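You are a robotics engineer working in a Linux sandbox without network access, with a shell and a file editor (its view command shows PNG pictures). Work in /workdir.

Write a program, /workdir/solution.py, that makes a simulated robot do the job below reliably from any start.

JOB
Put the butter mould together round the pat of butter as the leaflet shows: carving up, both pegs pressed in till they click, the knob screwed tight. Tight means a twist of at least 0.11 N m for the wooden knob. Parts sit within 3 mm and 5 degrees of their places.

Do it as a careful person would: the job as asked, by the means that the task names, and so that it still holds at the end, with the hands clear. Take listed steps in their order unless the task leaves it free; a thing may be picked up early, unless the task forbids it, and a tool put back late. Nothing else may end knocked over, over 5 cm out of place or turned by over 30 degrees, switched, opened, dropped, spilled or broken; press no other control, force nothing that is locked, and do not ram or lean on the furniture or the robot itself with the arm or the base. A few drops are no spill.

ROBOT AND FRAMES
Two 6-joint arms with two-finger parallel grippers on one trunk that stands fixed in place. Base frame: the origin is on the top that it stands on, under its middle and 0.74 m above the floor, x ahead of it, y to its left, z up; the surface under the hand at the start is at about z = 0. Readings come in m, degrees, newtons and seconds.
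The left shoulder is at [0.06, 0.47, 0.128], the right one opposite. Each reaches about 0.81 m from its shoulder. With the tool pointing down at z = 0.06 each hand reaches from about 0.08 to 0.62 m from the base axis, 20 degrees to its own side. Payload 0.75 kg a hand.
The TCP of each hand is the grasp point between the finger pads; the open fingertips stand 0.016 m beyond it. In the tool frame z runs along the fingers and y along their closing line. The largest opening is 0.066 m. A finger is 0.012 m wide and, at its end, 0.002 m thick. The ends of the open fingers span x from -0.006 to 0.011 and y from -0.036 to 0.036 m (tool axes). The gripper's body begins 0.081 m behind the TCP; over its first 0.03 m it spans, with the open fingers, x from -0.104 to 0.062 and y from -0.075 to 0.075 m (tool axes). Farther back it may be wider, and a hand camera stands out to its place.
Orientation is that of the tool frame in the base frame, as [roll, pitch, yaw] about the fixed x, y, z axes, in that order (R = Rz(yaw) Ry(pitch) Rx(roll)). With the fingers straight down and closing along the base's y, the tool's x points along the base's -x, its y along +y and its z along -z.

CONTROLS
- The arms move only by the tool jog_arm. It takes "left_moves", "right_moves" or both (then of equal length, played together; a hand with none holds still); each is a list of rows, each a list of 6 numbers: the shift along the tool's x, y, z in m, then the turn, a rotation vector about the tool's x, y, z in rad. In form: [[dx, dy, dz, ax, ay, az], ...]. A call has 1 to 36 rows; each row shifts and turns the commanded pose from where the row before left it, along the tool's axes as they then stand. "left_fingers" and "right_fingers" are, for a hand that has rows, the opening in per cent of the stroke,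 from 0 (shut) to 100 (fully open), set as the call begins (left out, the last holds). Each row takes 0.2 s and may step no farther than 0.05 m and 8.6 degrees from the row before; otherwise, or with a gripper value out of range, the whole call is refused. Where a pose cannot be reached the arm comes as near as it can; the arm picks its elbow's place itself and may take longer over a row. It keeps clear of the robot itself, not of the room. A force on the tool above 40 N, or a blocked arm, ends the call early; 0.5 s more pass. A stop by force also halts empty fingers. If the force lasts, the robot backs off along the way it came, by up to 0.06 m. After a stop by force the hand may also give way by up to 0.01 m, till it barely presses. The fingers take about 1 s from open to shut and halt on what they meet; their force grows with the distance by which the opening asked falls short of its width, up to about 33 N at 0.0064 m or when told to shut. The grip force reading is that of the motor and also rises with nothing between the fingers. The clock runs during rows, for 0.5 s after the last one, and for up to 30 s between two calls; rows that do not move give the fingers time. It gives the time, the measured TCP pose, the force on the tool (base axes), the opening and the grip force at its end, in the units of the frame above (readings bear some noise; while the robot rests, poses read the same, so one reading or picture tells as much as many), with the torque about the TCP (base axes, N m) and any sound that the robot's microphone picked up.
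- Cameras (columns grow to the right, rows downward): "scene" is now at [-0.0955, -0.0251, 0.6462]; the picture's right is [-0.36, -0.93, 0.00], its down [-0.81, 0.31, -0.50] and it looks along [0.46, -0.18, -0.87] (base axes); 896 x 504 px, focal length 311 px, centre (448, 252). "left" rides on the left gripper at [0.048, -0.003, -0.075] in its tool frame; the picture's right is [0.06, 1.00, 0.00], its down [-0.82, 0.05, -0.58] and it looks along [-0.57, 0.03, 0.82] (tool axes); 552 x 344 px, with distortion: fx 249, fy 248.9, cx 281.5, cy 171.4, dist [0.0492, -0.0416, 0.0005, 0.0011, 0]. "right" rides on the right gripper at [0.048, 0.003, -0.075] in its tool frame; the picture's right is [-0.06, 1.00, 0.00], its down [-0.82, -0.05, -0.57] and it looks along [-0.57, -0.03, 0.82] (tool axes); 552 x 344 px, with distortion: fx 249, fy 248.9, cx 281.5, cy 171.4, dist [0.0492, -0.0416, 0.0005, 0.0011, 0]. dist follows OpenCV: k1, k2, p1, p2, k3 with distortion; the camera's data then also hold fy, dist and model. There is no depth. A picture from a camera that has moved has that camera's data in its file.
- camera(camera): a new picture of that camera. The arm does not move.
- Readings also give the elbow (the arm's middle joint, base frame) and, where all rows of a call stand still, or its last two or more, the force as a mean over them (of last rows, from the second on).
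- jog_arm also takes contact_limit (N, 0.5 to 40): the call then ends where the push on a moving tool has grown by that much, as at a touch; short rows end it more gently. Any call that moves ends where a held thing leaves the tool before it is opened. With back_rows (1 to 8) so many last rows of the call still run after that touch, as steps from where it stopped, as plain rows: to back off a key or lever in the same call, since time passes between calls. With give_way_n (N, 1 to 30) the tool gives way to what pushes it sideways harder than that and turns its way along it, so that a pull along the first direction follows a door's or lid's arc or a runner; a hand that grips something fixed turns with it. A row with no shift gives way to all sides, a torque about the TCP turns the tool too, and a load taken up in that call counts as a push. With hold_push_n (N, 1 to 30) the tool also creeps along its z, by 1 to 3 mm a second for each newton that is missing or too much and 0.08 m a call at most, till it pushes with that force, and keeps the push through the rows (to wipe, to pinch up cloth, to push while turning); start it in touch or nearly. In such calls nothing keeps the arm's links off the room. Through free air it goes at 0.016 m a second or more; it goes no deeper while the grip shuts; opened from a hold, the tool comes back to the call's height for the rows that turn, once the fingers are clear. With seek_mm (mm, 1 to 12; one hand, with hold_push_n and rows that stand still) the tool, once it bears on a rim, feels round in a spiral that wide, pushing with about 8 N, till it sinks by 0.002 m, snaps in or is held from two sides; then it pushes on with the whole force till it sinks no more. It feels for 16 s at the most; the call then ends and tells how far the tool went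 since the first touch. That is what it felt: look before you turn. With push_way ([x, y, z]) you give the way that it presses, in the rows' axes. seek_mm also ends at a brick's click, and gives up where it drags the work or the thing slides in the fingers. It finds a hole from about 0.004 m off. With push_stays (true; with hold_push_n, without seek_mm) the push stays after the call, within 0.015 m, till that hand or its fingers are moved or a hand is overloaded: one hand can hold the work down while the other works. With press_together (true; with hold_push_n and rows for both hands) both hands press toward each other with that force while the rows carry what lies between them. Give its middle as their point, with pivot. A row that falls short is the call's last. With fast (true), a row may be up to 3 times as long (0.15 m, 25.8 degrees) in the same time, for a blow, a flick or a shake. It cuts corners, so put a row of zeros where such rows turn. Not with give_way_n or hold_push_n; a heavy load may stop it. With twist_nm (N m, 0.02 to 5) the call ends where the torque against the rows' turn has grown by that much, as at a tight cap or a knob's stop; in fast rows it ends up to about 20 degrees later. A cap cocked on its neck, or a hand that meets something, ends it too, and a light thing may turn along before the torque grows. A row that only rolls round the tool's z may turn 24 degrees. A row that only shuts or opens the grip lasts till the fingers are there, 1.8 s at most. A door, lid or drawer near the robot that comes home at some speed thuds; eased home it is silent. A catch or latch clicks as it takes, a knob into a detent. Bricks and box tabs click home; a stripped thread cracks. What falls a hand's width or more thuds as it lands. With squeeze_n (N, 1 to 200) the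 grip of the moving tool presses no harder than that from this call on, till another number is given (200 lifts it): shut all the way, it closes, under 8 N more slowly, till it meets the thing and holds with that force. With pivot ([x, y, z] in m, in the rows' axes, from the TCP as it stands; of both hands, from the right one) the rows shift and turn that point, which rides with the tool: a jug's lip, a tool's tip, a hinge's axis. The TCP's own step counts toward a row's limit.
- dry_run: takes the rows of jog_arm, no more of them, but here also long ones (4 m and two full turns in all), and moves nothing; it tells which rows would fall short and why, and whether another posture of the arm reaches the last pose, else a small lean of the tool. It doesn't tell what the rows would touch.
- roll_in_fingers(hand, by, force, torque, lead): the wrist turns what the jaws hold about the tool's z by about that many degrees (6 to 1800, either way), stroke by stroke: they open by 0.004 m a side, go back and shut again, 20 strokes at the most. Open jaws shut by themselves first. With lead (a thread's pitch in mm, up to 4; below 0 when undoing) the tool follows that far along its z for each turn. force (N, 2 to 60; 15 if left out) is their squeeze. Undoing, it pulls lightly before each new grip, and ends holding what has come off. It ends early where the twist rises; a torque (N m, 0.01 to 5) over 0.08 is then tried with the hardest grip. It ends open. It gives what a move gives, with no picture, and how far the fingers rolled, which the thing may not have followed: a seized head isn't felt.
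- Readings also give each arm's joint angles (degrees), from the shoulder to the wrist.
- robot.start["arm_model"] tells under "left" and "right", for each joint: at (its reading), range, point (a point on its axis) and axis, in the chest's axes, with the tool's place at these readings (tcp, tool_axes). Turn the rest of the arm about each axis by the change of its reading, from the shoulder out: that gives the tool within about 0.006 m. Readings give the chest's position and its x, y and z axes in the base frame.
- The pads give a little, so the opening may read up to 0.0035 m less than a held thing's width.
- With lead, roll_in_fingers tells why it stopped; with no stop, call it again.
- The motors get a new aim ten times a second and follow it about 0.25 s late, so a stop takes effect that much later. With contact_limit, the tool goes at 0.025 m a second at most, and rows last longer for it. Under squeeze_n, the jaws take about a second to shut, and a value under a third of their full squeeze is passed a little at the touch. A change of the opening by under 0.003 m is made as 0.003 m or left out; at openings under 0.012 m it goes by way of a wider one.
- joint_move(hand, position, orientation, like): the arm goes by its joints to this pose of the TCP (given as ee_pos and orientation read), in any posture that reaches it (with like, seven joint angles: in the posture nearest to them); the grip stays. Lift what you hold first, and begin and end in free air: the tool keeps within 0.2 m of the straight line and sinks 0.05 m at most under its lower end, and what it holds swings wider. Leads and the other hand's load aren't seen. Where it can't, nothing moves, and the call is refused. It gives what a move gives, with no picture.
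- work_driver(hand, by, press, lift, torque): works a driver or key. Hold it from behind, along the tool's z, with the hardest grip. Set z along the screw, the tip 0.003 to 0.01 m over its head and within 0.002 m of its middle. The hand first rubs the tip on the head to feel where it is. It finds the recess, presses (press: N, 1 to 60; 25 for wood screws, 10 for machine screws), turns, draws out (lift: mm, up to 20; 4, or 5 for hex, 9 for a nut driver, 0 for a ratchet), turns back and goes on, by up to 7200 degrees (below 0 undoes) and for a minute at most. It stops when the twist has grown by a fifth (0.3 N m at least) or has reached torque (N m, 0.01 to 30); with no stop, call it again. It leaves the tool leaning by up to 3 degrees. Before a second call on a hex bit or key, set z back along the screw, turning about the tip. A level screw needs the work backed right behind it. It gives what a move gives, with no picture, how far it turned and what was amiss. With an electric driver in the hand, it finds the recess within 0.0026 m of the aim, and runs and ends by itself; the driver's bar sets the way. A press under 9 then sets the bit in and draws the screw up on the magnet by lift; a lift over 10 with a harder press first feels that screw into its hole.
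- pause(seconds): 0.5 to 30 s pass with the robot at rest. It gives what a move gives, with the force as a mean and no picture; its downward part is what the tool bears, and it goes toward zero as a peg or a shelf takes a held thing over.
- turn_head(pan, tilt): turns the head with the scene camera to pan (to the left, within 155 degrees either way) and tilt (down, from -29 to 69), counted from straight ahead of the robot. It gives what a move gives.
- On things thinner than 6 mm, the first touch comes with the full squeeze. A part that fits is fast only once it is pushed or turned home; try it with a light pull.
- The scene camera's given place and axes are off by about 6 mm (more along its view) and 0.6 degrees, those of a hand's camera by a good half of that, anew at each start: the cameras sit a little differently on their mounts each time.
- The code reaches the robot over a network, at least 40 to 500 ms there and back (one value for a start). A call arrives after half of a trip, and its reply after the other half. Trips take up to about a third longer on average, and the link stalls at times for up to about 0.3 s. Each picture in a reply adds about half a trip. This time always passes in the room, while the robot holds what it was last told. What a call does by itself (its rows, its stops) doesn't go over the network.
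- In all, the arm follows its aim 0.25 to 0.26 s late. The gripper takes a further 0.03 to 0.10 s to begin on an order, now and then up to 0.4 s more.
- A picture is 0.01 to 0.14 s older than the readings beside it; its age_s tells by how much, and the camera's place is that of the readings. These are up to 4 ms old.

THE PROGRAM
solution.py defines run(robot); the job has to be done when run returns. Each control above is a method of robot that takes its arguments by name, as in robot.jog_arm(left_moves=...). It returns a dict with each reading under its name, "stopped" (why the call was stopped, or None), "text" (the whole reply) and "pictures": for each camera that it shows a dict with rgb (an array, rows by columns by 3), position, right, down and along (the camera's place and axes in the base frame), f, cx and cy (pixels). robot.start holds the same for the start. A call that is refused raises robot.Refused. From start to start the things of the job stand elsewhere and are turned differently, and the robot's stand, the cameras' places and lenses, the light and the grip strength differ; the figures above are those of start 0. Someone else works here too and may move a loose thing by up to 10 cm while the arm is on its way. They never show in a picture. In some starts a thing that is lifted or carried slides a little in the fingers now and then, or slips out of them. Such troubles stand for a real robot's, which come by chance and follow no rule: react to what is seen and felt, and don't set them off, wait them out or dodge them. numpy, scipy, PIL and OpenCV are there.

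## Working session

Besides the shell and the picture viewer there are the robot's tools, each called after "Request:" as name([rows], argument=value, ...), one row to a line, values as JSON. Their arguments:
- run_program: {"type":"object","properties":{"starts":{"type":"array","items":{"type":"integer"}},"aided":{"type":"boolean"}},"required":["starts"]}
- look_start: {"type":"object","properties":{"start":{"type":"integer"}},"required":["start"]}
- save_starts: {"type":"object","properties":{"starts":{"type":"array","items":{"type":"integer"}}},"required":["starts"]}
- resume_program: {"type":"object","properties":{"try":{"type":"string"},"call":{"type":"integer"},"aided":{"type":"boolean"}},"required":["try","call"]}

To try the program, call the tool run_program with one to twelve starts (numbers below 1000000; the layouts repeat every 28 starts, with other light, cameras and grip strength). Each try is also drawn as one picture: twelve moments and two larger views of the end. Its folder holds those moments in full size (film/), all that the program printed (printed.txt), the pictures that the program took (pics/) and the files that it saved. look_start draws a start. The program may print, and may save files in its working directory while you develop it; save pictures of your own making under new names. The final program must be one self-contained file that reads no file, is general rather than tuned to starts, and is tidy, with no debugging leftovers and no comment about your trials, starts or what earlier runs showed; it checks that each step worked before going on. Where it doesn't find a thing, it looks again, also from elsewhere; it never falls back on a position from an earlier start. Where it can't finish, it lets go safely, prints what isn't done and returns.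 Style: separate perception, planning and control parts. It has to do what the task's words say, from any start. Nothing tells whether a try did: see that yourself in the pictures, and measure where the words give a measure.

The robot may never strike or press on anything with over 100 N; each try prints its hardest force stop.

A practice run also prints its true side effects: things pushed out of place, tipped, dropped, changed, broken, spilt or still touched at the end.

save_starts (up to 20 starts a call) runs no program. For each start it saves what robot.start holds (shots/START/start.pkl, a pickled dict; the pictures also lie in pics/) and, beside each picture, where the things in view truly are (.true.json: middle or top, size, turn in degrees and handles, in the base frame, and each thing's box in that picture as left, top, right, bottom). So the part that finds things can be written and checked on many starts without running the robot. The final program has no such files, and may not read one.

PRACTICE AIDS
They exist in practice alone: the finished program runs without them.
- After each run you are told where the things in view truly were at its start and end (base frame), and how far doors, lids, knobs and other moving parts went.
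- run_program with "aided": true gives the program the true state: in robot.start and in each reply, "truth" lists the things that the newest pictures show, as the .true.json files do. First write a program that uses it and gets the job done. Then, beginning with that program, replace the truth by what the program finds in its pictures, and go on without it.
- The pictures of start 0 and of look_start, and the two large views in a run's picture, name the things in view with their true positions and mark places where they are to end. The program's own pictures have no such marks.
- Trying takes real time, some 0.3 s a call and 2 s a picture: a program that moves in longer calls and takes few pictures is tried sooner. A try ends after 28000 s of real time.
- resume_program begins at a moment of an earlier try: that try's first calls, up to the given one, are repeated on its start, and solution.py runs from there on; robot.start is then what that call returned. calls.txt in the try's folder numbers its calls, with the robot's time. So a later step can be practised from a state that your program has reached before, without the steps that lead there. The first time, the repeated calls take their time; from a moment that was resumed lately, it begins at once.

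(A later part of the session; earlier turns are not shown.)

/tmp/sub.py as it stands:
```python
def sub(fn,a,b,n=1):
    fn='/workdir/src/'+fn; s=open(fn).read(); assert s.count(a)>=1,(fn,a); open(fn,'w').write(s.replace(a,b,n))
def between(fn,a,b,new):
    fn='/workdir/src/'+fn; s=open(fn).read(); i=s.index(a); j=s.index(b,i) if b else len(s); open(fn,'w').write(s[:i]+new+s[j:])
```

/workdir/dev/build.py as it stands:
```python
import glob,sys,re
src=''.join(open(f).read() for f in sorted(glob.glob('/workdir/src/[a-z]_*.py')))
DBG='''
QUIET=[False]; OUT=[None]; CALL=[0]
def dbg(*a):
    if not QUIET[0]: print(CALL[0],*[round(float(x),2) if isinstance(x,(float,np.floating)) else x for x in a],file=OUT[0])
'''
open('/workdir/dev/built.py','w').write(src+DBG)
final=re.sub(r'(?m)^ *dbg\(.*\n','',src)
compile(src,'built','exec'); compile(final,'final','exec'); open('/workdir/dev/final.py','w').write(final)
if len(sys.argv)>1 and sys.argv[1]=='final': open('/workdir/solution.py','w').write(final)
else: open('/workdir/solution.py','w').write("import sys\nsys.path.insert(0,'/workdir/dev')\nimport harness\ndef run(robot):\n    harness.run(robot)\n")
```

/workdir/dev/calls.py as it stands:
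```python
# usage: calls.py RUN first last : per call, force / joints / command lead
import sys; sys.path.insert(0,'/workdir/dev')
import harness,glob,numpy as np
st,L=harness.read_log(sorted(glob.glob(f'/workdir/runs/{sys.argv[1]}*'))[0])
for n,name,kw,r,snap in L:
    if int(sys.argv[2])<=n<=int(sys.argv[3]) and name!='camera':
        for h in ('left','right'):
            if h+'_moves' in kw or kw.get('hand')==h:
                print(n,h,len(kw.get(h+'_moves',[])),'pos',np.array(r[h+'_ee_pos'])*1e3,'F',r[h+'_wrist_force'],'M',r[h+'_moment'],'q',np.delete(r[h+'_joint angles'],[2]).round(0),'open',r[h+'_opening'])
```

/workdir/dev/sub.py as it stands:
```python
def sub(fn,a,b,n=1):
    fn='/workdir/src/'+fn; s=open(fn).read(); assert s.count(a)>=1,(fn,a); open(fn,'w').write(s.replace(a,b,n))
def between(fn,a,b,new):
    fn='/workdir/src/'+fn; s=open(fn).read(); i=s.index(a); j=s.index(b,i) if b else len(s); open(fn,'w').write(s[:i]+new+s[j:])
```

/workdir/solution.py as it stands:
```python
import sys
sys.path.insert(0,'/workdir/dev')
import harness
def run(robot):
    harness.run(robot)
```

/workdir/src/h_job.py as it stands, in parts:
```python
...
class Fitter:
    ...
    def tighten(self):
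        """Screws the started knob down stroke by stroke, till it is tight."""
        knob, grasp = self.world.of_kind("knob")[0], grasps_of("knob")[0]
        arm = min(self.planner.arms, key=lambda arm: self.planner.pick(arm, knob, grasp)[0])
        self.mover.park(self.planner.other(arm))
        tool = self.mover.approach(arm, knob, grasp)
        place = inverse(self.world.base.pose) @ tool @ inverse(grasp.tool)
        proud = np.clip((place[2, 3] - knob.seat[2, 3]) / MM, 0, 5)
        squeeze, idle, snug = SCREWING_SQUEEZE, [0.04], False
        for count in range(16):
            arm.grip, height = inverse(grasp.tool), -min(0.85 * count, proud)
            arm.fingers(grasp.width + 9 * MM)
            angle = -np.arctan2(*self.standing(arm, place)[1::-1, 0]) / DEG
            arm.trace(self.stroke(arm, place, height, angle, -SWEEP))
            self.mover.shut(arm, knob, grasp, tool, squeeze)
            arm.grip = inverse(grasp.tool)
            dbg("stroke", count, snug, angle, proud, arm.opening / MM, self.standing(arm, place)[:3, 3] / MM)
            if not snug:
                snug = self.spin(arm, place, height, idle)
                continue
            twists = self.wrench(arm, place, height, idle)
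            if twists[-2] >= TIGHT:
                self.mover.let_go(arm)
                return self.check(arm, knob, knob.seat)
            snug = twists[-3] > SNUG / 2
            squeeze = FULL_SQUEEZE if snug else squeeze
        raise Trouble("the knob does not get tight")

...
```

Request:
run_program(starts=[28,32,39,2,6,7,8,9,15,18])

```text
start 28: the program ran to its end; ended at 1390 s after 675 calls; force stops 0; side effects: none; picture: runs/049_start28/film.png
truly, at the start (base frame, m): butter mould base middle [0.315, -0.06, 0.022], turned -90.0 degrees; carved print block middle [0.235, 0.264, 0.018], turned 169.0 degrees; butter pat middle [0.385, 0.116, 0.034], turned 1.0 degrees; grooved side board middle [0.423, -0.295, 0.052], turned -90.0 degrees; grooved side board middle [0.487, -0.295, 0.052], turned -90.0 degrees; end board middle [0.295, -0.221, 0.043], turned -90.0 degrees; end board middle [0.295, -0.269, 0.043], turned -90.0 degrees; clamp yoke middle [0.19, -0.256, 0.023], turned 128.0 degrees; clamp yoke middle [0.272, -0.431, 0.029], turned 172.0 degrees; press plate middle [0.48, 0.14, 0.022], turned -90.0 degrees; locking peg middle [0.465, -0.032, 0.06], turned -90.0 degrees; locking peg middle [0.465, -0.088, 0.06], turned -90.0 degrees; wooden knob middle [0.401, 0.306, 0.028], turned -9.0 degrees; work board middle [0.38, -0.06, 0.024], turned -90.0 degrees; butter mould leaflet middle [0.645, 0.21, 0.133], turned -90.0 degrees
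truly, at the end (base frame, m): butter mould base middle [0.313, -0.057, 0.022], turned -90.0 degrees; carved print block middle [0.313, -0.058, 0.034], turned 90.0 degrees; grooved side board middle [0.277, -0.057, 0.058], turned -90.0 degrees; grooved side board middle [0.349, -0.058, 0.058], turned 90.0 degrees; end board middle [0.312, -0.003, 0.063], turned -91.0 degrees; end board middle [0.312, -0.112, 0.063], turned -91.0 degrees; clamp yoke middle [0.313, -0.13, 0.083], turned 90.0 degrees; clamp yoke middle [0.313, 0.016, 0.083], turned 90.0 degrees; press plate middle [0.313, -0.057, 0.09], turned 89.0 degrees; locking peg middle [0.313, 0.015, 0.068], turned -79.0 degrees; locking peg middle [0.313, -0.13, 0.068], turned -78.0 degrees; wooden knob middle [0.313, -0.057, 0.115], turned 81.0 degrees; work board middle [0.38, -0.06, 0.024], turned -90.0 degrees; butter mould leaflet middle [0.645, 0.21, 0.133], turned -90.0 degrees
EXC AttributeError("'Fitter' object has no attribute 'arms'") ['persist:2195', 'seat:2187', 'tighten:2044']
[last call 675 real 1199]

start 32: the program ran to its end; ended at 1670 s after 800 calls; force stops 0; side effects: none; picture: runs/049_start32/film.png
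truly, at the start (base frame, m): butter mould base middle [0.315, -0.06, 0.022], turned -90.0 degrees; carved print block middle [0.233, 0.151, 0.018], turned -23.0 degrees; butter pat middle [0.401, 0.119, 0.034], turned 77.0 degrees; grooved side board middle [0.423, -0.295, 0.052], turned -90.0 degrees; grooved side board middle [0.487, -0.295, 0.052], turned -90.0 degrees; end board middle [0.295, -0.221, 0.043], turned -90.0 degrees; end board middle [0.295, -0.269, 0.043], turned -90.0 degrees; clamp yoke middle [0.243, -0.416, 0.029], turned -175.0 degrees; clamp yoke middle [0.189, -0.23, 0.017], turned -12.0 degrees; press plate middle [0.48, 0.14, 0.022], turned -90.0 degrees; locking peg middle [0.465, -0.032, 0.06], turned -90.0 degrees; locking peg middle [0.465, -0.088, 0.06], turned -90.0 degrees; wooden knob middle [0.402, 0.325, 0.028], turned 92.0 degrees; work board middle [0.38, -0.06, 0.024], turned -90.0 degrees; butter mould leaflet middle [0.645, 0.21, 0.133], turned -90.0 degrees
truly, at the end (base frame, m): butter mould base middle [0.309, -0.05, 0.022], turned -90.0 degrees; carved print block middle [0.309, -0.05, 0.034], turned -90.0 degrees; butter pat middle [0.308, -0.051, 0.06], turned 90.0 degrees; grooved side board middle [0.272, -0.05, 0.058], turned -90.0 degrees; grooved side board middle [0.344, -0.051, 0.058], turned 90.0 degrees; end board middle [0.308, 0.004, 0.063], turned -90.0 degrees; end board middle [0.308, -0.105, 0.063], turned -90.0 degrees; clamp yoke middle [0.308, 0.022, 0.083], turned 90.0 degrees; clamp yoke middle [0.308, -0.124, 0.083], turned -90.0 degrees; press plate middle [0.307, -0.052, 0.09], turned -90.0 degrees; locking peg middle [0.309, 0.023, 0.068], turned -78.0 degrees; locking peg middle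 [0.308, -0.123, 0.068], turned -59.0 degrees; wooden knob middle [0.307, -0.052, 0.115], turned -178.0 degrees; work board middle [0.38, -0.06, 0.024], turned -90.0 degrees; butter mould leaflet middle [0.645, 0.21, 0.133], turned -90.0 degrees
Mishap: the right arm was stopped: stopped in row 7 (right hand): the held thing left the tool; the commanded pose is now the measured one.
Mishap: something is in the way of the left arm.
EXC AttributeError("'Fitter' object has no attribute 'arms'") ['persist:2195', 'seat:2187', 'tighten:2044']
[last call 800 real 1367]

start 39: the program ran to its end; ended at 1126 s after 654 calls; force stops 0; side effects: none; picture: runs/049_start39/film.png
truly, at the start (base frame, m): butter mould base middle [0.255, -0.072, 0.022], turned -89.0 degrees; carved print block middle [0.15, 0.222, 0.015], turned 74.0 degrees; butter pat middle [0.318, 0.128, 0.034], turned -89.0 degrees; grooved side board middle [0.366, -0.306, 0.052], turned -89.0 degrees; grooved side board middle [0.43, -0.306, 0.052], turned -89.0 degrees; end board middle [0.237, -0.234, 0.043], turned -89.0 degrees; end board middle [0.238, -0.282, 0.043], turned -89.0 degrees; clamp yoke middle [0.211, -0.391, 0.029], turned 71.0 degrees; clamp yoke middle [0.134, -0.302, 0.008], turned -159.0 degrees; press plate middle [0.419, 0.107, 0.022], turned 117.0 degrees; locking peg middle [0.405, -0.043, 0.06], turned -89.0 degrees; locking peg middle [0.406, -0.099, 0.06], turned -89.0 degrees; wooden knob middle [0.335, 0.28, 0.028], turned 160.0 degrees; work board middle [0.32, -0.072, 0.024], turned -89.0 degrees; butter mould leaflet middle [0.595, 0.21, 0.133], turned -90.0 degrees
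truly, at the end (base frame, m): butter mould base middle [0.254, -0.071, 0.022], turned -89.0 degrees; grooved side board middle [0.218, -0.071, 0.058], turned -89.0 degrees; grooved side board middle [0.29, -0.07, 0.058], turned 91.0 degrees; end board middle [0.253, -0.016, 0.063], turned -90.0 degrees; end board middle [0.254, -0.125, 0.063], turned -90.0 degrees; clamp yoke middle [0.255, -0.144, 0.083], turned 91.0 degrees; clamp yoke middle [0.253, 0.002, 0.083], turned 91.0 degrees; press plate middle [0.255, -0.069, 0.09], turned 90.0 degrees; locking peg middle [0.253, 0.002, 0.068], turned -99.0 degrees; locking peg middle [0.255, -0.144, 0.068], turned -159.0 degrees; wooden knob middle [0.255, -0.069, 0.115], turned 71.0 degrees; work board middle [0.32, -0.072, 0.024], turned -89.0 degrees; butter mould leaflet middle [0.595, 0.21, 0.133], turned -90.0 degrees
EXC AttributeError("'Fitter' object has no attribute 'arms'") ['persist:2195', 'seat:2187', 'tighten:2044']
[last call 654 real 1056]

start 2: the program ran to its end; ended at 1258 s after 708 calls; force stops 0; side effects: none; picture: runs/049_start2/film.png
truly, at the start (base frame, m): butter mould base middle [0.255, 0.034, 0.022], turned -90.0 degrees; carved print block middle [0.212, 0.266, 0.018], turned 29.0 degrees; butter pat middle [0.383, -0.053, 0.032], turned -15.0 degrees; grooved side board middle [0.363, -0.201, 0.052], turned -90.0 degrees; grooved side board middle [0.427, -0.201, 0.052], turned -90.0 degrees; end board middle [0.235, -0.127, 0.043], turned -90.0 degrees; end board middle [0.235, -0.175, 0.043], turned -90.0 degrees; clamp yoke middle [0.138, -0.03, 0.023], turned -137.0 degrees; clamp yoke middle [0.123, -0.195, 0.023], turned 53.0 degrees;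 press plate middle [0.336, 0.238, 0.024], turned 53.0 degrees; locking peg middle [0.405, 0.062, 0.06], turned -90.0 degrees; locking peg middle [0.405, 0.006, 0.06], turned -90.0 degrees; wooden knob middle [0.405, 0.362, 0.028], turned -38.0 degrees; work board middle [0.32, 0.034, 0.024], turned -90.0 degrees; butter mould leaflet middle [0.601, 0.306, 0.133], turned -90.0 degrees
truly, at the end (base frame, m): butter mould base middle [0.256, 0.032, 0.022], turned -90.0 degrees; butter pat middle [0.255, 0.031, 0.06], turned -90.0 degrees; grooved side board middle [0.22, 0.032, 0.058], turned -91.0 degrees; grooved side board middle [0.292, 0.032, 0.058], turned 89.0 degrees; end board middle [0.256, 0.087, 0.063], turned 90.0 degrees; end board middle [0.255, -0.022, 0.063], turned -90.0 degrees; clamp yoke middle [0.257, 0.105, 0.083], turned -91.0 degrees; clamp yoke middle [0.255, -0.04, 0.083], turned -90.0 degrees; press plate middle [0.256, 0.032, 0.09], turned 89.0 degrees; locking peg middle [0.256, 0.106, 0.068], turned -60.0 degrees; locking peg middle [0.255, -0.04, 0.068], turned -102.0 degrees; wooden knob middle [0.256, 0.032, 0.115], turned 113.0 degrees; work board middle [0.32, 0.034, 0.024], turned -90.0 degrees; butter mould leaflet middle [0.601, 0.306, 0.133], turned -90.0 degrees
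Mishap: the butter does not sit in its place.
EXC AttributeError("'Fitter' object has no attribute 'arms'") ['persist:2195', 'seat:2187', 'tighten:2044']
[last call 708 real 1117]

start 6: the program ran to its end; ended at 1237 s after 753 calls; force stops 0; side effects: none; picture: runs/049_start6/film.png
truly, at the start (base frame, m): butter mould base middle [0.265, -0.01, 0.022], turned -90.0 degrees; carved print block middle [0.188, 0.206, 0.018], turned 42.0 degrees; butter pat middle [0.342, 0.169, 0.034], turned -108.0 degrees; grooved side board middle [0.373, -0.245, 0.052], turned -90.0 degrees; grooved side board middle [0.437, -0.245, 0.052], turned -90.0 degrees; end board middle [0.245, -0.171, 0.043], turned -90.0 degrees; end board middle [0.245, -0.219, 0.043], turned -90.0 degrees; clamp yoke middle [0.156, -0.316, 0.017], turned -12.0 degrees; clamp yoke middle [0.25, -0.345, 0.029], turned -90.0 degrees; press plate middle [0.43, 0.19, 0.022], turned -90.0 degrees; locking peg middle [0.415, 0.018, 0.06], turned -90.0 degrees; locking peg middle [0.415, -0.038, 0.06], turned -90.0 degrees; wooden knob middle [0.298, 0.264, 0.028], turned 38.0 degrees; work board middle [0.33, -0.01, 0.024], turned -90.0 degrees; butter mould leaflet middle [0.595, 0.26, 0.133], turned -90.0 degrees
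truly, at the end (base frame, m): butter mould base middle [0.265, -0.012, 0.022], turned -90.0 degrees; butter pat middle [0.264, -0.014, 0.06], turned -90.0 degrees; grooved side board middle [0.229, -0.012, 0.058], turned -90.0 degrees; grooved side board middle [0.301, -0.012, 0.058], turned 90.0 degrees; end board middle [0.264, 0.042, 0.063], turned -90.0 degrees; end board middle [0.265, -0.066, 0.063], turned -90.0 degrees; clamp yoke middle [0.265, -0.085, 0.083], turned -90.0 degrees; clamp yoke middle [0.265, 0.061, 0.083], turned -90.0 degrees; press plate middle [0.264, -0.012, 0.09], turned -90.0 degrees; locking peg middle [0.264, 0.062, 0.068], turned -81.0 degrees; locking peg middle [0.265, -0.086, 0.068], turned -99.0 degrees; wooden knob middle [0.264, -0.012, 0.115], turned -171.0 degrees; work board middle [0.33, -0.01, 0.024], turned -90.0 degrees; butter mould leaflet middle [0.595, 0.26, 0.133], turned -90.0 degrees
Mishap: the plate is not to be seen where it should be.
EXC AttributeError("'Fitter' object has no attribute 'arms'") ['persist:2195', 'seat:2187', 'tighten:2044']
[last call 753 real 1158]

start 7: the program ran to its end; ended at 1354 s after 707 calls; force stops 0; side effects: none; picture: runs/049_start7/film.png
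truly, at the start (base frame, m): butter mould base middle [0.315, 0.04, 0.022], turned -90.0 degrees; carved print block middle [0.241, 0.383, 0.018], turned 127.0 degrees; butter pat middle [0.38, 0.24, 0.034], turned -90.0 degrees; grooved side board middle [0.423, -0.195, 0.052], turned -90.0 degrees; grooved side board middle [0.487, -0.195, 0.052], turned -90.0 degrees; end board middle [0.295, -0.121, 0.043], turned -90.0 degrees; end board middle [0.295, -0.169, 0.043], turned -90.0 degrees; clamp yoke middle [0.194, -0.23, 0.017], turned 15.0 degrees; clamp yoke middle [0.217, -0.325, 0.023], turned 107.0 degrees; press plate middle [0.479, 0.147, 0.022], turned -135.0 degrees; locking peg middle [0.465, 0.068, 0.06], turned -90.0 degrees; locking peg middle [0.465, 0.012, 0.06], turned -90.0 degrees; wooden knob middle [0.331, 0.44, 0.028], turned -79.0 degrees; work board middle [0.38, 0.04, 0.024], turned -90.0 degrees; butter mould leaflet middle [0.645, 0.31, 0.133], turned -90.0 degrees
truly, at the end (base frame, m): butter mould base middle [0.314, 0.04, 0.022], turned -90.0 degrees; carved print block middle [0.314, 0.04, 0.034], turned 90.0 degrees; butter pat middle [0.313, 0.043, 0.06], turned -89.0 degrees; grooved side board middle [0.278, 0.041, 0.058], turned -90.0 degrees; grooved side board middle [0.35, 0.041, 0.058], turned 90.0 degrees; end board middle [0.313, 0.094, 0.063], turned 90.0 degrees; end board middle [0.314, -0.014, 0.063], turned -90.0 degrees; clamp yoke middle [0.313, 0.114, 0.083], turned 90.0 degrees; clamp yoke middle [0.313, -0.032, 0.083], turned 90.0 degrees; press plate middle [0.312, 0.041, 0.09], turned 90.0 degrees; locking peg middle [0.314, 0.114, 0.068], turned -103.0 degrees; locking peg middle [0.313, -0.032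, 0.068], turned -101.0 degrees; wooden knob middle [0.23, 0.08, 0.028], turned -3.0 degrees; work board middle [0.38, 0.04, 0.024], turned -90.0 degrees; butter mould leaflet middle [0.645, 0.31, 0.133], turned -90.0 degrees
EXC AttributeError("'Fitter' object has no attribute 'arms'") ['persist:2195', 'seat:2187', 'tighten:2044']
[last call 707 real 1146]

start 8: the program ran to its end; ended at 1272 s after 718 calls; force stops 1, the hardest at 42 N; side effects: none; picture: runs/049_start8/film.png
truly, at the start (base frame, m): butter mould base middle [0.315, -0.06, 0.022], turned -90.0 degrees; carved print block middle [0.249, 0.189, 0.018], turned -148.0 degrees; butter pat middle [0.38, 0.14, 0.034], turned -90.0 degrees; grooved side board middle [0.423, -0.295, 0.052], turned -90.0 degrees; grooved side board middle [0.487, -0.295, 0.052], turned -90.0 degrees; end board middle [0.295, -0.221, 0.043], turned -90.0 degrees; end board middle [0.295, -0.269, 0.043], turned -90.0 degrees; clamp yoke middle [0.209, -0.334, 0.023], turned 81.0 degrees; clamp yoke middle [0.228, -0.415, 0.023], turned 101.0 degrees; press plate middle [0.48, 0.14, 0.022], turned -90.0 degrees; locking peg middle [0.465, -0.032, 0.06], turned -90.0 degrees; locking peg middle [0.465, -0.088, 0.06], turned -90.0 degrees; wooden knob middle [0.307, 0.349, 0.028], turned 174.0 degrees; work board middle [0.38, -0.06, 0.024], turned -90.0 degrees; butter mould leaflet middle [0.645, 0.21, 0.133], turned -90.0 degrees
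truly, at the end (base frame, m): butter mould base middle [0.313, -0.059, 0.022], turned -90.0 degrees; butter pat middle [0.313, -0.058, 0.06], turned -90.0 degrees; grooved side board middle [0.277, -0.058, 0.058], turned -90.0 degrees; grooved side board middle [0.349, -0.058, 0.058], turned 90.0 degrees; end board middle [0.312, -0.005, 0.063], turned -90.0 degrees; end board middle [0.313, -0.113, 0.063], turned -90.0 degrees; clamp yoke middle [0.312, 0.014, 0.083], turned -90.0 degrees; clamp yoke middle [0.313, -0.132, 0.083], turned 90.0 degrees; press plate middle [0.164, -0.024, 0.01], turned -123.0 degrees; locking peg middle [0.312, 0.014, 0.068], turned -79.0 degrees; locking peg middle [0.313, -0.132, 0.068], turned -98.0 degrees; wooden knob middle [0.307, 0.349, 0.028], turned 174.0 degrees
Mishap: the block is not where it was.
Mishap: something is in the way of the left arm.
Mishap: something is in the way of the right arm.
Mishap: the right arm was stopped: stopped in row 16 (right hand): the force on the tool passed its limit at 42 N (the readings are from after the stop) (hand on the other arm); the commanded pose is now the measured one.
Mishap: the hands cannot bring the plate to its place.
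EXC Trouble('too many mishaps') ['persist:2199']
[last call 716 real 1169]

start 9: the program ran to its end; ended at 1433 s after 826 calls; force stops 0; side effects: none; picture: runs/049_start9/film.png
truly, at the start (base frame, m): butter mould base middle [0.313, -0.079, 0.022], turned -11.0 degrees; carved print block middle [0.195, 0.176, 0.014], turned -55.0 degrees; butter pat middle [0.372, 0.075, 0.034], turned -78.0 degrees; grooved side board middle [0.423, -0.295, 0.052], turned -90.0 degrees; grooved side board middle [0.487, -0.295, 0.052], turned -90.0 degrees; end board middle [0.295, -0.221, 0.043], turned -90.0 degrees; end board middle [0.295, -0.269, 0.043], turned -90.0 degrees; clamp yoke middle [0.297, -0.386, 0.029], turned 70.0 degrees; clamp yoke middle [0.186, -0.27, 0.017], turned -159.0 degrees; press plate middle [0.479, 0.074, 0.022], turned -28.0 degrees; locking peg middle [0.465, -0.032, 0.06], turned -90.0 degrees; locking peg middle [0.465, -0.088, 0.06], turned -90.0 degrees; wooden knob middle [0.357, 0.355, 0.028], turned 21.0 degrees; work board middle [0.38, -0.06, 0.024], turned -90.0 degrees; butter mould leaflet middle [0.65, 0.201, 0.133], turned -91.0 degrees
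truly, at the end (base frame, m): butter mould base middle [0.311, -0.076, 0.022], turned -11.0 degrees; grooved side board middle [0.318, -0.041, 0.058], turned 169.0 degrees; grooved side board middle [0.304, -0.112, 0.058], turned -11.0 degrees; end board middle [0.258, -0.066, 0.063], turned -12.0 degrees; end board middle [0.364, -0.086, 0.063], turned -12.0 degrees; clamp yoke middle [0.239, -0.062, 0.083], turned 168.0 degrees; clamp yoke middle [0.382, -0.091, 0.083], turned 168.0 degrees; press plate middle [0.312, -0.076, 0.09], turned -12.0 degrees; locking peg middle [0.382, -0.09, 0.068], turned -57.0 degrees; locking peg middle [0.239, -0.062, 0.068], turned -40.0 degrees; wooden knob middle [0.312, -0.076, 0.115], turned 111.0 degrees; work board middle [0.38, -0.06, 0.024], turned -90.0 degrees; butter mould leaflet middle [0.65, 0.201, 0.133], turned -91.0 degrees
Mishap: the yoke finds no way in.
EXC AttributeError("'Fitter' object has no attribute 'arms'") ['persist:2195', 'seat:2187', 'tighten:2044']
[last call 826 real 1291]

start 15: the program ran to its end; ended at 1358 s after 682 calls; force stops 0; side effects: none; picture: runs/049_start15/film.png
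truly, at the start (base frame, m): butter mould base middle [0.31, -0.045, 0.022], turned -90.0 degrees; carved print block middle [0.233, 0.231, 0.018], turned -121.0 degrees; butter pat middle [0.377, 0.155, 0.034], turned -90.0 degrees; grooved side board middle [0.417, -0.28, 0.052], turned -90.0 degrees; grooved side board middle [0.481, -0.281, 0.052], turned -90.0 degrees; end board middle [0.29, -0.206, 0.043], turned -90.0 degrees; end board middle [0.289, -0.254, 0.043], turned -90.0 degrees; clamp yoke middle [0.195, -0.366, 0.023], turned -115.0 degrees; clamp yoke middle [0.169, -0.111, 0.008], turned -48.0 degrees; press plate middle [0.473, 0.119, 0.022], turned 127.0 degrees; locking peg middle [0.461, -0.018, 0.06], turned -90.0 degrees; locking peg middle [0.46, -0.074, 0.06], turned -90.0 degrees; wooden knob middle [0.337, 0.245, 0.028], turned -94.0 degrees; work board middle [0.375, -0.045, 0.024], turned -90.0 degrees; butter mould leaflet middle [0.645, 0.21, 0.133], turned -90.0 degrees
truly, at the end (base frame, m): butter mould base middle [0.31, -0.043, 0.022], turned -90.0 degrees; grooved side board middle [0.274, -0.043, 0.058], turned -90.0 degrees; grooved side board middle [0.346, -0.043, 0.058], turned 90.0 degrees; end board middle [0.31, 0.011, 0.063], turned -90.0 degrees; end board middle [0.309, -0.097, 0.063], turned -90.0 degrees; clamp yoke middle [0.309, -0.116, 0.083], turned -90.0 degrees; clamp yoke middle [0.31, 0.03, 0.083], turned 90.0 degrees; press plate middle [0.311, -0.042, 0.09], turned 90.0 degrees; locking peg middle [0.31, 0.029, 0.068], turned -80.0 degrees; locking peg middle [0.309, -0.117, 0.068], turned -77.0 degrees; wooden knob middle [0.311, -0.042, 0.115], turned -6.0 degrees; work board middle [0.375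, -0.045, 0.024], turned -90.0 degrees; butter mould leaflet middle [0.645, 0.21, 0.133], turned -90.0 degrees
Mishap: the block is not where it was.
EXC AttributeError("'Fitter' object has no attribute 'arms'") ['persist:2195', 'seat:2187', 'tighten:2044']
[last call 682 real 1131]

start 18: the program ran to its end; ended at 1116 s after 609 calls; force stops 0; side effects: none; picture: runs/049_start18/film.png
truly, at the start (base frame, m): butter mould base middle [0.265, -0.01, 0.022], turned -90.0 degrees; carved print block middle [0.152, 0.213, 0.014], turned -49.0 degrees; butter pat middle [0.279, 0.206, 0.034], turned -4.0 degrees; grooved side board middle [0.373, -0.245, 0.052], turned -90.0 degrees; grooved side board middle [0.437, -0.245, 0.052], turned -90.0 degrees; end board middle [0.245, -0.171, 0.043], turned -90.0 degrees; end board middle [0.245, -0.219, 0.043], turned -90.0 degrees; clamp yoke middle [0.142, -0.297, 0.008], turned -166.0 degrees; clamp yoke middle [0.243, -0.365, 0.029], turned 151.0 degrees; press plate middle [0.433, 0.149, 0.022], turned 179.0 degrees; locking peg middle [0.415, 0.018, 0.06], turned -90.0 degrees; locking peg middle [0.415, -0.038, 0.06], turned -90.0 degrees; wooden knob middle [0.279, 0.336, 0.028], turned -173.0 degrees; work board middle [0.33, -0.01, 0.024], turned -90.0 degrees; butter mould leaflet middle [0.595, 0.26, 0.133], turned -90.0 degrees
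truly, at the end (base frame, m): butter mould base middle [0.264, -0.01, 0.022], turned -90.0 degrees; butter pat middle [0.264, -0.01, 0.06], turned -90.0 degrees; grooved side board middle [0.228, -0.009, 0.058], turned -90.0 degrees; grooved side board middle [0.3, -0.009, 0.058], turned 90.0 degrees; end board middle [0.264, 0.045, 0.063], turned -90.0 degrees; end board middle [0.264, -0.064, 0.063], turned -90.0 degrees; clamp yoke middle [0.264, 0.064, 0.083], turned 90.0 degrees; clamp yoke middle [0.264, -0.082, 0.083], turned 90.0 degrees; press plate middle [0.264, -0.01, 0.09], turned -91.0 degrees; locking peg middle [0.264, 0.064, 0.068], turned -100.0 degrees; locking peg middle [0.264, -0.083, 0.068], turned -79.0 degrees; wooden knob middle [0.264, -0.01, 0.115], turned -23.0 degrees; work board middle [0.33, -0.01, 0.024], turned -90.0 degrees; butter mould leaflet middle [0.595, 0.26, 0.133], turned -90.0 degrees
EXC AttributeError("'Fitter' object has no attribute 'arms'") ['persist:2195', 'seat:2187', 'tighten:2044']
[last call 609 real 998]
```

```bash
cd /workdir; cat > /tmp/e.py <<'EOF'
exec(open('/workdir/dev/sub.py').read())
sub('h_job.py','arm = min(self.arms, key=lambda arm: self.planner.pick','arm = min(self.planner.arms, key=lambda arm: self.planner.pick')
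EOF
python /tmp/e.py; python dev/build.py; for r in runs/049_*; do echo "== $r"; grep -E "MISHAP|EVENT|plate rose|ck s11" $r/dbg.txt | grep -v "None snap" | cut -c1-170; done
```

```text
== runs/049_start15
58 MISHAP the block is not where it was
622 [ck s11 call 622 t=1219 real 1030 robot 688 cpu 161]
678 plate rose 10.47 [  -0.03   -1.62   12.06    0.11    0.39 -139.52]
== runs/049_start18
572 [ck s11 call 572 t=1035 real 933 robot 605 cpu 157]
605 plate rose 10.51 [  -0.07   -0.29   12.4    -0.69    0.6  -139.75]
== runs/049_start2
132 MISHAP the butter does not sit in its place
671 [ck s11 call 671 t=1183 real 1056 robot 720 cpu 167]
704 plate rose 10.97 [  -0.72   -0.67   13.23    0.11    0.83 -140.03]
== runs/049_start28
616 [ck s11 call 616 t=1248 real 1099 robot 761 cpu 158]
671 plate rose 10.95 [   0.93    1.34   11.92   -0.14   -0.15 -139.61]
== runs/049_start32
208 EVENT jog_arm stopped in row 7 (right hand): the held thing left the tool; the commanded pose is now the measured one None
209 MISHAP the right arm was stopped: stopped in row 7 (right hand): the held thing left the tool; the commanded pose is now the measured one
684 MISHAP something is in the way of the left arm
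737 [ck s11 call 737 t=1516 real 1265 robot 919 cpu 188]
796 plate rose 10.7 [   0.95   -0.     10.61    0.98   -0.36 -139.89]
== runs/049_start39
590 [ck s11 call 590 t=996 real 944 robot 611 cpu 154]
650 plate rose 9.26 [   0.27   -0.59   11.81   -0.9     0.87 -139.45]
== runs/049_start6
714 [ck s11 call 714 t=1156 real 1100 robot 716 cpu 191]
747 MISHAP the plate is not to be seen where it should be
== runs/049_start7
669 [ck s11 call 669 t=1268 real 1088 robot 737 cpu 169]
703 plate rose 3.6 [  -1.77   -0.93   12.07   -0.48    0.88 -139.89]
== runs/049_start8
58 MISHAP the block is not where it was
649 MISHAP something is in the way of the left arm
694 MISHAP something is in the way of the right arm
699 EVENT jog_arm stopped in row 16 (right hand): the force on the tool passed its limit at 42 N (the readings are from after the stop) (hand on the other arm); the comma
699 EVENT anchor refused it found no way there; nothing moved
699 MISHAP the right arm was stopped: stopped in row 16 (right hand): the force on the tool passed its limit at 42 N (the readings are from after the stop) (hand on the o
704 EVENT anchor refused it found no way there; nothing moved
716 MISHAP the hands cannot bring the plate to its place
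== runs/049_start9
486 MISHAP the yoke finds no way in
767 [ck s11 call 767 t=1308 real 1209 robot 825 cpu 201]
822 plate rose 10.35 [   2.69   -2.61   15.21    0.67    0.45 -139.92]
```

```bash
cd /workdir; python - <<'EOF'
import glob,re,numpy as np
np.set_printoptions(precision=2,suppress=True,linewidth=200)
A=[];B=[]
for r in sorted(glob.glob('runs/049_*')):
    for l in open(r+'/dbg.txt'):
        if ' anchored ' in l:
            v=[float(x) for x in re.findall(r'-?\d+\.?\d*(?:e-?\d+)?',l.split('anchored')[1])]
            A.append(v[:6]);B.append(v[6:12])
A=np.array(A);B=np.array(B);print(len(A))
for M in (A,B): print(np.percentile(np.linalg.norm(M[:,:3],axis=1),[50,90,99,100]),np.percentile(np.linalg.norm(M[:,3:],axis=1),[50,90,99,100]))
EOF
for r in runs/049_*; do echo -n "$r: "; grep -c " sunk " $r/dbg.txt; done
```

```text
928
[  0.14   0.64   3.14 156.47] [ 0.    0.18  0.5  18.18]
[ 1.24  2.34  4.28 29.98] [ 0.24  0.41  0.71 17.32]
runs/049_start15: 24
runs/049_start18: 20
runs/049_start2: 26
runs/049_start28: 29
runs/049_start32: 35
runs/049_start39: 22
runs/049_start6: 38
runs/049_start7: 30
runs/049_start8: 29
runs/049_start9: 44
```

```bash
cd /workdir; awk '$1>=622 && $1<=716' runs/049_start8/dbg.txt | grep -v -E "fuse|confirm" | cut -c1-190 | head -90
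```

```text
622 settle [ 0.24  0.16  0.97 -0.07  0.03 -0.2 ]
623 settle [ 0.44 -0.06  2.47 -0.07  0.03 -0.1 ]
626 fits 0.65/108 0.79/153 0.81/470 0.89/171
626 base [ 0.15  0.29  0.7  -0.04 -0.17 -0.3 ]
626 grip [ 0.28 -0.09 -0.67  0.13 -0.91 -0.01]
626 stands [ 1.3   1.16 11.84 -2.88  2.65  0.13]
626 sunk 5.85 of 3.5
629 fits 0.72/111 0.84/185 0.77/488 0.81/220
629 base [ 0.41 -1.84 -0.22  0.44  0.35  0.17]
629 grip [-0.28 -0.05  0.57 -0.06  0.34  0.02]
629 stands [ 2.25  1.37 15.29 -0.68  0.87 -0.17]
629 sunk -2.38 of 5.0
633 fits 0.60/159 0.88/188 0.78/510 0.82/197
633 base [ 9.9  -8.85 -3.82 -1.09 -0.69 -0.6 ]
633 grip [ 0.01  0.17 -0.43  0.25  0.51 -0.07]
633 stands [ 3.41  7.31 32.53 -3.09  1.44  0.5 ]
634 settle [ 0.14 -0.53 -0.82 -0.08 -0.16 -0.03]
635 settle [ 0.26 -0.23 -4.74  0.52  0.46 -0.12]
636 settle [ 0.36 -0.11 -4.86  0.42  0.26 -0.02]
637 settle [-0.13  0.42 -4.96  0.42  0.06 -0.12]
640 fits 0.63/102 0.91/194 0.38/430 0.75/211
640 base [-2.19 -2.43 -6.26  0.38  0.39  0.66]
640 grip [-0.16  0.02  0.22 -0.22  1.47 -0.  ]
640 stands [ 3.18 -0.95 26.27 -4.06  1.68 -0.86]
640 sunk -8.84 of 3.5
644 fits 0.63/101 0.91/198 0.27/433 0.78/191
644 base [ 0.26 -2.77 -0.09  0.62 -0.09 -0.06]
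644 grip [-0.02  0.03  0.1  -0.1   0.72 -0.06]
644 stands [ 3.55 -1.76 26.51 -4.25  2.63  0.36]
645 settle [-1.45 -1.28 -6.18  0.34  0.22 -0.21]
646 settle [-1.36 -0.69 -5.66  0.44  0.32 -0.12]
647 settle [-1.66 -0.16 -5.68  0.34  0.22 -0.22]
648 settle [ -1.45  -0.42 -10.81   0.84   0.52  -0.12]
649 settle [ -1.45  -0.32 -10.7    0.94   0.52  -0.01]
649 MISHAP something is in the way of the left arm
653 ROUTE plate 11.6 left -1.00 True
655 anchored [ 0.  -0.1  0.   0.   0.   0. ] [-0.91  0.88 -0.93  0.06  0.16 -0.23]
656 held 0.88 197 [-0.03 -0.1  -0.27 -0.15 -0.23 -0.07]
657 put down [-0.75 -0.52  2.53 -0.16  0.03 -0.1 ]
662 anchored [0.  0.  0.1 0.  0.  0. ] [ 0.33 -0.07 -0.16  0.15  0.15  0.07]
665 anchored [0.  0.  0.2 0.  0.  0. ] [-0.2   0.   -0.47 -0.08  0.32 -0.02]
667 ROUTE plate 3.24 right -1.00 False
669 anchored [ 0.   0.1  0.5 -0.1  0.   0. ] [-0.49 -1.08 -0.27 -0.34 -0.12  0.2 ]
670 spot plate 0.77 204 [ 0.73 -0.28 -3.07 -0.35  0.61 -0.12]
672 anchored [-0.   0.1  0.1  0.   0.   0.1] [-1.8  -0.59 -0.4  -0.32  0.16  0.33]
673 spot plate 0.76 125 [-0.36 -0.08  1.02 -0.25 -0.06  0.07]
674 settle [-0.48 -0.72  0.1   0.09  0.05 -0.18]
675 spot plate 0.88 124 [-0.19  0.28  0.06  0.05 -0.29  0.06]
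676 settle [ 0.11 -0.17  0.16  0.08  0.12  0.09]
677 shut 57.1 miss [ 0.17  0.11 -0.16 -0.12  0.08 -0.1 ]
679 held 0.94 106 [ 0.79  0.19 -0.41  1.06 -0.84  0.3 ]
681 anchored [0.1 0.  0.1 0.  0.  0. ] [-0.61 -0.87 -0.47 -0.25  0.11  0.22]
681 watch 24 1.38
684 anchored [ 0.3  -0.    0.1  -0.08 -0.07  0.01] [-0.51  0.4   1.31 -0.2  -0.37  0.04]
686 fits 0.61/90 0.92/104 0.40/388 0.77/175
686 base [-0.39  5.86  4.22  0.57  0.11 -0.13]
686 grip [-0.49 -0.08  0.15 -0.13  0.08 -0.06]
686 stands [-3.23 -1.65 27.81 -4.03 -1.74  0.41]
689 fits 0.93/62 0.89/105 0.70/390 0.80/162
689 base [-0.21  3.59 -1.01 -0.82 -0.31  0.2 ]
689 grip [ 0.64 -0.07 -0.46 -0.83  2.24 -0.14]
689 stands [-5.07 -2.83 25.59 -3.   -0.89  0.18]
690 settle [-1.88  0.78 -2.82  0.03  0.32  0.06]
691 settle [-1.9   0.47 -2.75 -0.18  0.23  0.06]
692 settle [-1.9   0.37 -2.75 -0.27  0.23  0.17]
693 settle [-1.85 -0.3  -7.7  -0.77  0.65  0.05]
694 settle [-1.56 -0.6  -7.6  -0.86  0.66  0.05]
694 MISHAP something is in the way of the right arm
698 ROUTE plate 11.6 right -1.00 True
699 EVENT jog_arm stopped in row 16 (right hand): the force on the tool passed its limit at 42 N (the readings are from after the stop) (hand on the other arm); the commanded pose is now the
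699 MISHAP the right arm was stopped: stopped in row 16 (right hand): the force on the tool passed its limit at 42 N (the readings are from after the stop) (hand on the other arm); the comma
703 ROUTE plate 11.6 right -1.00 True
704 anchored [0. 0. 0. 0. 0. 0.] [ 17.27 -24.05  -4.69   5.58   6.6  -15.01]
705 held 0.96 105 [-0.54  0.07 -0.09  0.1   4.95  0.08]
706 put down [ 14.31 -15.67   2.69   6.65   7.59 -19.64]
712 anchored [ 2.79 -6.6  -3.59 -1.38 -0.64 -1.13] [ 0.45  1.03  1.66  0.45 -0.03  0.19]
714 anchored [100.73  75.73  92.75  -8.18  -6.82  14.73] [-1.91 -0.06 -1.02  0.11 -0.09 -0.06]
716 MISHAP the hands cannot bring the plate to its place
716 [ck last call 716 t=1272 real 1169 robot 784 cpu 194]
```

```bash
cd /workdir; awk '$1>=660 && $1<=700' runs/049_start32/dbg.txt | grep -v -E "fuse|confirm" | cut -c1-190 | head -50; python dev/calls.py 049_start32 676 686
```

```text
661 fits 0.78/107 0.87/146 0.63/620 0.26/156
661 base [-0.17  2.27  0.67 -0.18 -0.02  0.05]
661 grip [ 0.04 -0.   -0.34  0.2   0.03  0.18]
661 stands [-0.47  0.59 11.74 -2.85  1.48 -0.36]
661 sunk 4.94 of 3.5
664 fits 0.91/103 0.85/186 0.64/613 0.35/171
664 base [-0.59  1.38 -0.23 -0.13  0.08  0.01]
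664 grip [-0.03 -0.09  0.36 -0.12 -0.44 -0.14]
664 stands [-1.51 -0.07 13.15 -0.29  0.44 -0.03]
664 sunk 0.33 of 5.0
668 fits 0.85/102 0.92/191 0.66/640 0.25/202
668 base [-0.1  -3.99 -1.24  0.34 -0.17 -0.15]
668 grip [-0.22  0.13 -1.22  0.07  1.69  0.04]
668 stands [ 1.95 -3.36 21.64 -3.62  0.86  0.22]
669 settle [-0.3  -1.22  0.65 -0.32 -0.17  0.03]
670 settle [-0.01  0.6   0.47 -0.01  0.02  0.03]
671 settle [ 1.34 -0.11  1.47  0.03 -0.07 -0.33]
672 settle [ 1.13 -0.31 -0.21 -0.13 -0.06  0.33]
675 fits 0.82/92 0.91/155 0.60/615 0.24/192
675 base [ 0.42  3.33  2.35 -0.11  0.    0.11]
675 grip [ 0.49 -0.04  0.45  0.15 -5.45 -0.21]
675 stands [-0.59 -0.08 11.88 -3.17  7.39 -0.09]
675 sunk 9.9 of 3.5
678 fits 0.58/219 0.93/174 0.54/608 0.28/150
678 base [-6.41 -0.62 -5.79 -0.18 -0.3  -0.37]
678 grip [-0.06 -0.04 -0.08  0.02  0.22 -0.02]
678 stands [ 9.6  -0.77 16.85 -0.03  0.14 -0.  ]
678 sunk -2.99 of 5.0
682 fits 0.74/93 0.87/201 0.57/640 0.25/206
682 base [ 3.25  0.27  3.37  1.65  0.51 -0.41]
682 grip [ 0.01 -0.02  0.13 -0.03  0.38 -0.02]
682 stands [ 2.45  1.57 21.34 -4.63  3.73  0.63]
683 settle [ 3.09 -5.94 -2.8   0.2   0.07  0.26]
684 settle [ 2.13 -5.36  7.93 -0.51 -0.2   0.15]
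684 MISHAP something is in the way of the left arm
688 ROUTE plate 11.62 left -1.00 True
690 anchored [0.1 0.  0.  0.  0.  0. ] [-0.63  0.33 -0.79  0.22  0.15  0.09]
691 held 0.87 148 [ 0.36  0.08 -1.37 -0.04 -5.37 -0.06]
692 put down [ 0.58  0.05  1.47  0.02 -0.17  0.45]
697 anchored [0. 0. 0. 0. 0. 0.] [ 0.31  0.3   0.47 -0.14  0.16  0.2 ]
699 anchored [0.  0.  0.1 0.  0.  0. ] [-0.74  0.54 -0.53  0.15  0.08 -0.16]
676 left 7 pos [310.3 -27.2 116.3] F [-0.6, 1.7, 0.7] M [-0.31, -0.13, 0.05] q [ 63.  60.  13.   1. 113. -27.] open 0.0571
679 left 3 pos [310.  -26.5 113.2] F [2.2, -3.6, -3.1] M [0.21, 0.2, -0.05] q [ 63.  61.  12.   1. 114. -27.] open 0.0571
680 left 7 pos [313.  -32.5 119.3] F [-4.6, 10.6, -2.8] M [-0.11, -0.08, -0.01] q [ 64.  55.  22.  -1. 106. -26.] open 0.0571
683 left 3 pos [310.1 -33.1 124.8] F [-1.4, 4.4, 0.9] M [-0.17, -0.14, -0.06] q [ 64.  59.  13.  -1. 111. -27.] open 0.0571
684 left 4 pos [311.1 -33.7 114.2] F [2.3, -2.5, -1.6] M [0.13, 0.07, 0.06] q [ 64.  60.  13.  -1. 111. -27.] open 0.0573
686 left 8 pos [309.6 -29.4 129.3] F [-2.1, 2.6, 0.1] M [-0.19, -0.11, -0.03] q [ 64.  59.  13.  -1. 112. -27.] open 0.0571
```

```bash
cd /workdir; awk '$1>=600 && $1<=623' runs/049_start8/dbg.txt | grep -v -E "fuse|confirm" | cut -c1-190; python dev/calls.py 049_start8 618 650; cat dev/show.py; SC=1.6 python dev/show.py 049_start8 625 626 628 629 632 633
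```

```text
600 anchored [0. 0. 0. 0. 0. 0.] [-0.78 -1.76  0.01  0.01  0.22 -0.02]
601 spot plate 0.98 130 [-0.17 -0.2   0.45 -0.22  0.08 -0.03]
602 settle [ 0.23 -0.38 -0.23 -0.3  -0.21  0.01]
603 spot plate 0.94 201 [ 0.03  0.07  0.07 -0.03 -0.03  0.03]
604 settle [-0.33  0.12 -0.1  -0.23 -0.11  0.05]
605 shut 57.1 miss [-0.12 -0.33  0.1   0.11 -0.23 -0.05]
607 held 0.93 190 [ 0.23  0.31 -0.72  0.1  -0.02  0.15]
609 anchored [ 0.  -0.  -0.5  0.1  0.  -0. ] [-0.99 -1.26  4.18 -0.27 -0.18 -0.19]
609 watch 40 1.19
612 anchored [ 0.  -0.1  0.   0.   0.   0. ] [-0.35  2.46  3.55  0.82 -0.08  0.11]
614 fits 0.94/93 0.84/191 0.83/559 0.78/185
614 base [ 1.76 -0.72  0.49  0.15  0.11  0.07]
614 grip [-0.18 -0.08  0.12 -0.19  0.16 -0.06]
614 stands [-2.03  1.17 33.95 -4.42  2.52 -0.17]
617 fits 0.86/120 0.84/189 0.81/497 0.86/218
617 base [-0.34 -0.14 -0.43 -0.33  0.18 -0.03]
617 grip [ 0.17  0.08  0.2   0.14 -0.45  0.04]
617 stands [-2.25 -1.26 22.24 -4.06  2.47  0.04]
618 settle [-0.04 -0.89  3.15 -0.27 -0.08 -0.01]
619 settle [-0.36  0.49 -6.86  0.53  0.13 -0.14]
620 settle [ 0.94  0.61  4.43 -0.47  0.01  0.18]
621 settle [ 1.64 -0.06  1.78  0.03 -0.17  0.12]
622 settle [ 0.24  0.16  0.97 -0.07  0.03 -0.2 ]
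623 settle [ 0.44 -0.06  2.47 -0.07  0.03 -0.1 ]
618 left 3 pos [310.8 -55.9 121. ] F [-0.2, -0.6, -2.4] M [-0.04, -0.01, -0.02] q [ 65.  50.  32.  -2.  93. -24.] open 0.0571
619 left 3 pos [311.1 -57.2 131.1] F [-8.9, 17.4, -4.4] M [-0.2, -0.21, -0.01] q [ 65.  50.  30.  -2.  94. -24.] open 0.0571
620 left 4 pos [309.8 -57.4 119.7] F [5.5, -12.3, 1.6] M [0.23, 0.12, 0.02] q [ 65.  50.  31.  -2.  94. -24.] open 0.0571
621 left 3 pos [309.1 -56.8 117.4] F [-4.5, 10.7, -5.0] M [-0.19, -0.24, 0.01] q [ 65.  49.  34.  -2.  92. -24.] open 0.0571
622 left 3 pos [310.5 -57.  118.2] F [5.9, -13.2, 4.1] M [0.27, 0.19, 0.01] q [ 65.  50.  33.  -2.  92. -24.] open 0.0571
623 left 3 pos [310.3 -56.8 116.7] F [9.1, -19.3, 5.1] M [0.17, 0.22, -0.01] q [ 65.  49.  34.  -2.  92. -24.] open 0.0571
624 left 8 pos [308.4 -53.8 114.7] F [8.5, -18.5, 5.7] M [0.27, 0.24, -0.06] q [ 65.  49.  34.  -1.  92. -24.] open 0.0571
627 left 7 pos [309.1 -54.2 116.1] F [0.0, 0.0, -0.9] M [0.04, 0.1, 0.0] q [ 64.  60.  13.   0. 106. -25.] open 0.0571
630 left 4 pos [308.2 -53.4 129.1] F [-3.6, 7.4, -0.2] M [-0.18, -0.22, 0.02] q [ 64.  57.  16.   0. 105. -25.] open 0.0571
631 left 5 pos [311.9 -60.1 131.3] F [-1.3, 1.9, 0.4] M [0.21, 0.12, 0.03] q [ 65.  55.  20.  -2. 100. -25.] open 0.0571
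634 left 6 pos [321.4 -66.3 121.1] F [1.9, -3.3, 0.6] M [0.2, 0.21, 0.03] q [ 65.  58.  16.  -2. 100. -26.] open 0.0571
635 left 4 pos [321.3 -66.8 119.7] F [4.5, -10.5, 6.4] M [0.32, 0.16, -0.01] q [ 65.  55.  23.  -2.  96. -25.] open 0.0571
636 left 3 pos [321.2 -66.9 119.8] F [-6.6, 11.9, -2.1] M [-0.21, -0.2, 0.03] q [ 65.  55.  21.  -2.  96. -26.] open 0.0571
637 left 3 pos [321.7 -67.4 119.9] F [-3.4, 9.8, 0.8] M [-0.17, -0.15, 0.04] q [ 65.  56.  19.  -2.  97. -26.] open 0.0571
638 left 9 pos [318.4 -63.5 119.4] F [2.6, -4.8, 7.5] M [0.07, -0.1, -0.06] q [ 65.  53.  26.  -2.  94. -26.] open 0.0571
641 left 4 pos [318.5 -63.5 119.5] F [8.6, -16.8, 8.9] M [0.46, -0.05, 0.05] q [ 65.  52.  28.  -2.  93. -26.] open 0.0571
642 left 4 pos [319.2 -66.9 119.5] F [2.4, -3.7, 4.0] M [0.28, 0.01, 0.05] q [ 65.  53.  26.  -1.  93. -25.] open 0.0571
645 left 4 pos [319.7 -70.1 120.4] F [-6.2, 13.7, -2.3] M [-0.25, -0.12, 0.04] q [ 65.  56.  21.  -1.  96. -25.] open 0.0571
646 left 4 pos [319.6 -70.7 119.9] F [-2.3, 6.8, 4.2] M [0.03, 0.01, -0.05] q [ 65.  55.  22.  -1.  95. -25.] open 0.0571
647 left 4 pos [319.9 -71.2 119.9] F [-5.7, 13.2, 0.3] M [-0.27, -0.12, 0.04] q [ 65.  56.  20.  -1.  96. -25.] open 0.0571
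648 left 5 pos [319.7 -71.  119.7] F [3.7, -6.7, 15.8] M [0.6, 0.11, 0.06] q [ 65.  54.  24.  -1.  94. -25.] open 0.0571
649 left 5 pos [319.7 -71.1 119.6] F [-6.1, 13.4, 7.9] M [-0.24, -0.13, 0.03] q [ 65.  54.  24.  -1.  93. -25.] open 0.0571
# usage: show.py RUN call... : overlays of the world model as before that picture
import sys; sys.path.insert(0,'/workdir/dev')
exec(open('/workdir/dev/load.py').read()); import harness,built
ims=[]; sc=float(os.environ.get('SC',1.4))
for n,(p,a,job) in shots(sys.argv[1],list(map(int,sys.argv[2:]))).items():
    items=job.world.things()+[(b.part.shape,b.tool@b.grip) for b in job.arms if b.part]
    im=overlay(p,[(s,T) for s,T in items if hasattr(s,'outline')],sc,gamma=.8)
    if a: im[cv2.resize(cv2.morphologyEx(p.clear,cv2.MORPH_GRADIENT,np.ones((2,2))),im.shape[1::-1],interpolation=0)>0]=(255,0,255)
    cv2.putText(im,str(n),(5,20),0,.7,(255,0,0),2); ims.append(im)
sheet(ims,cols=min(2,len(ims)))
```

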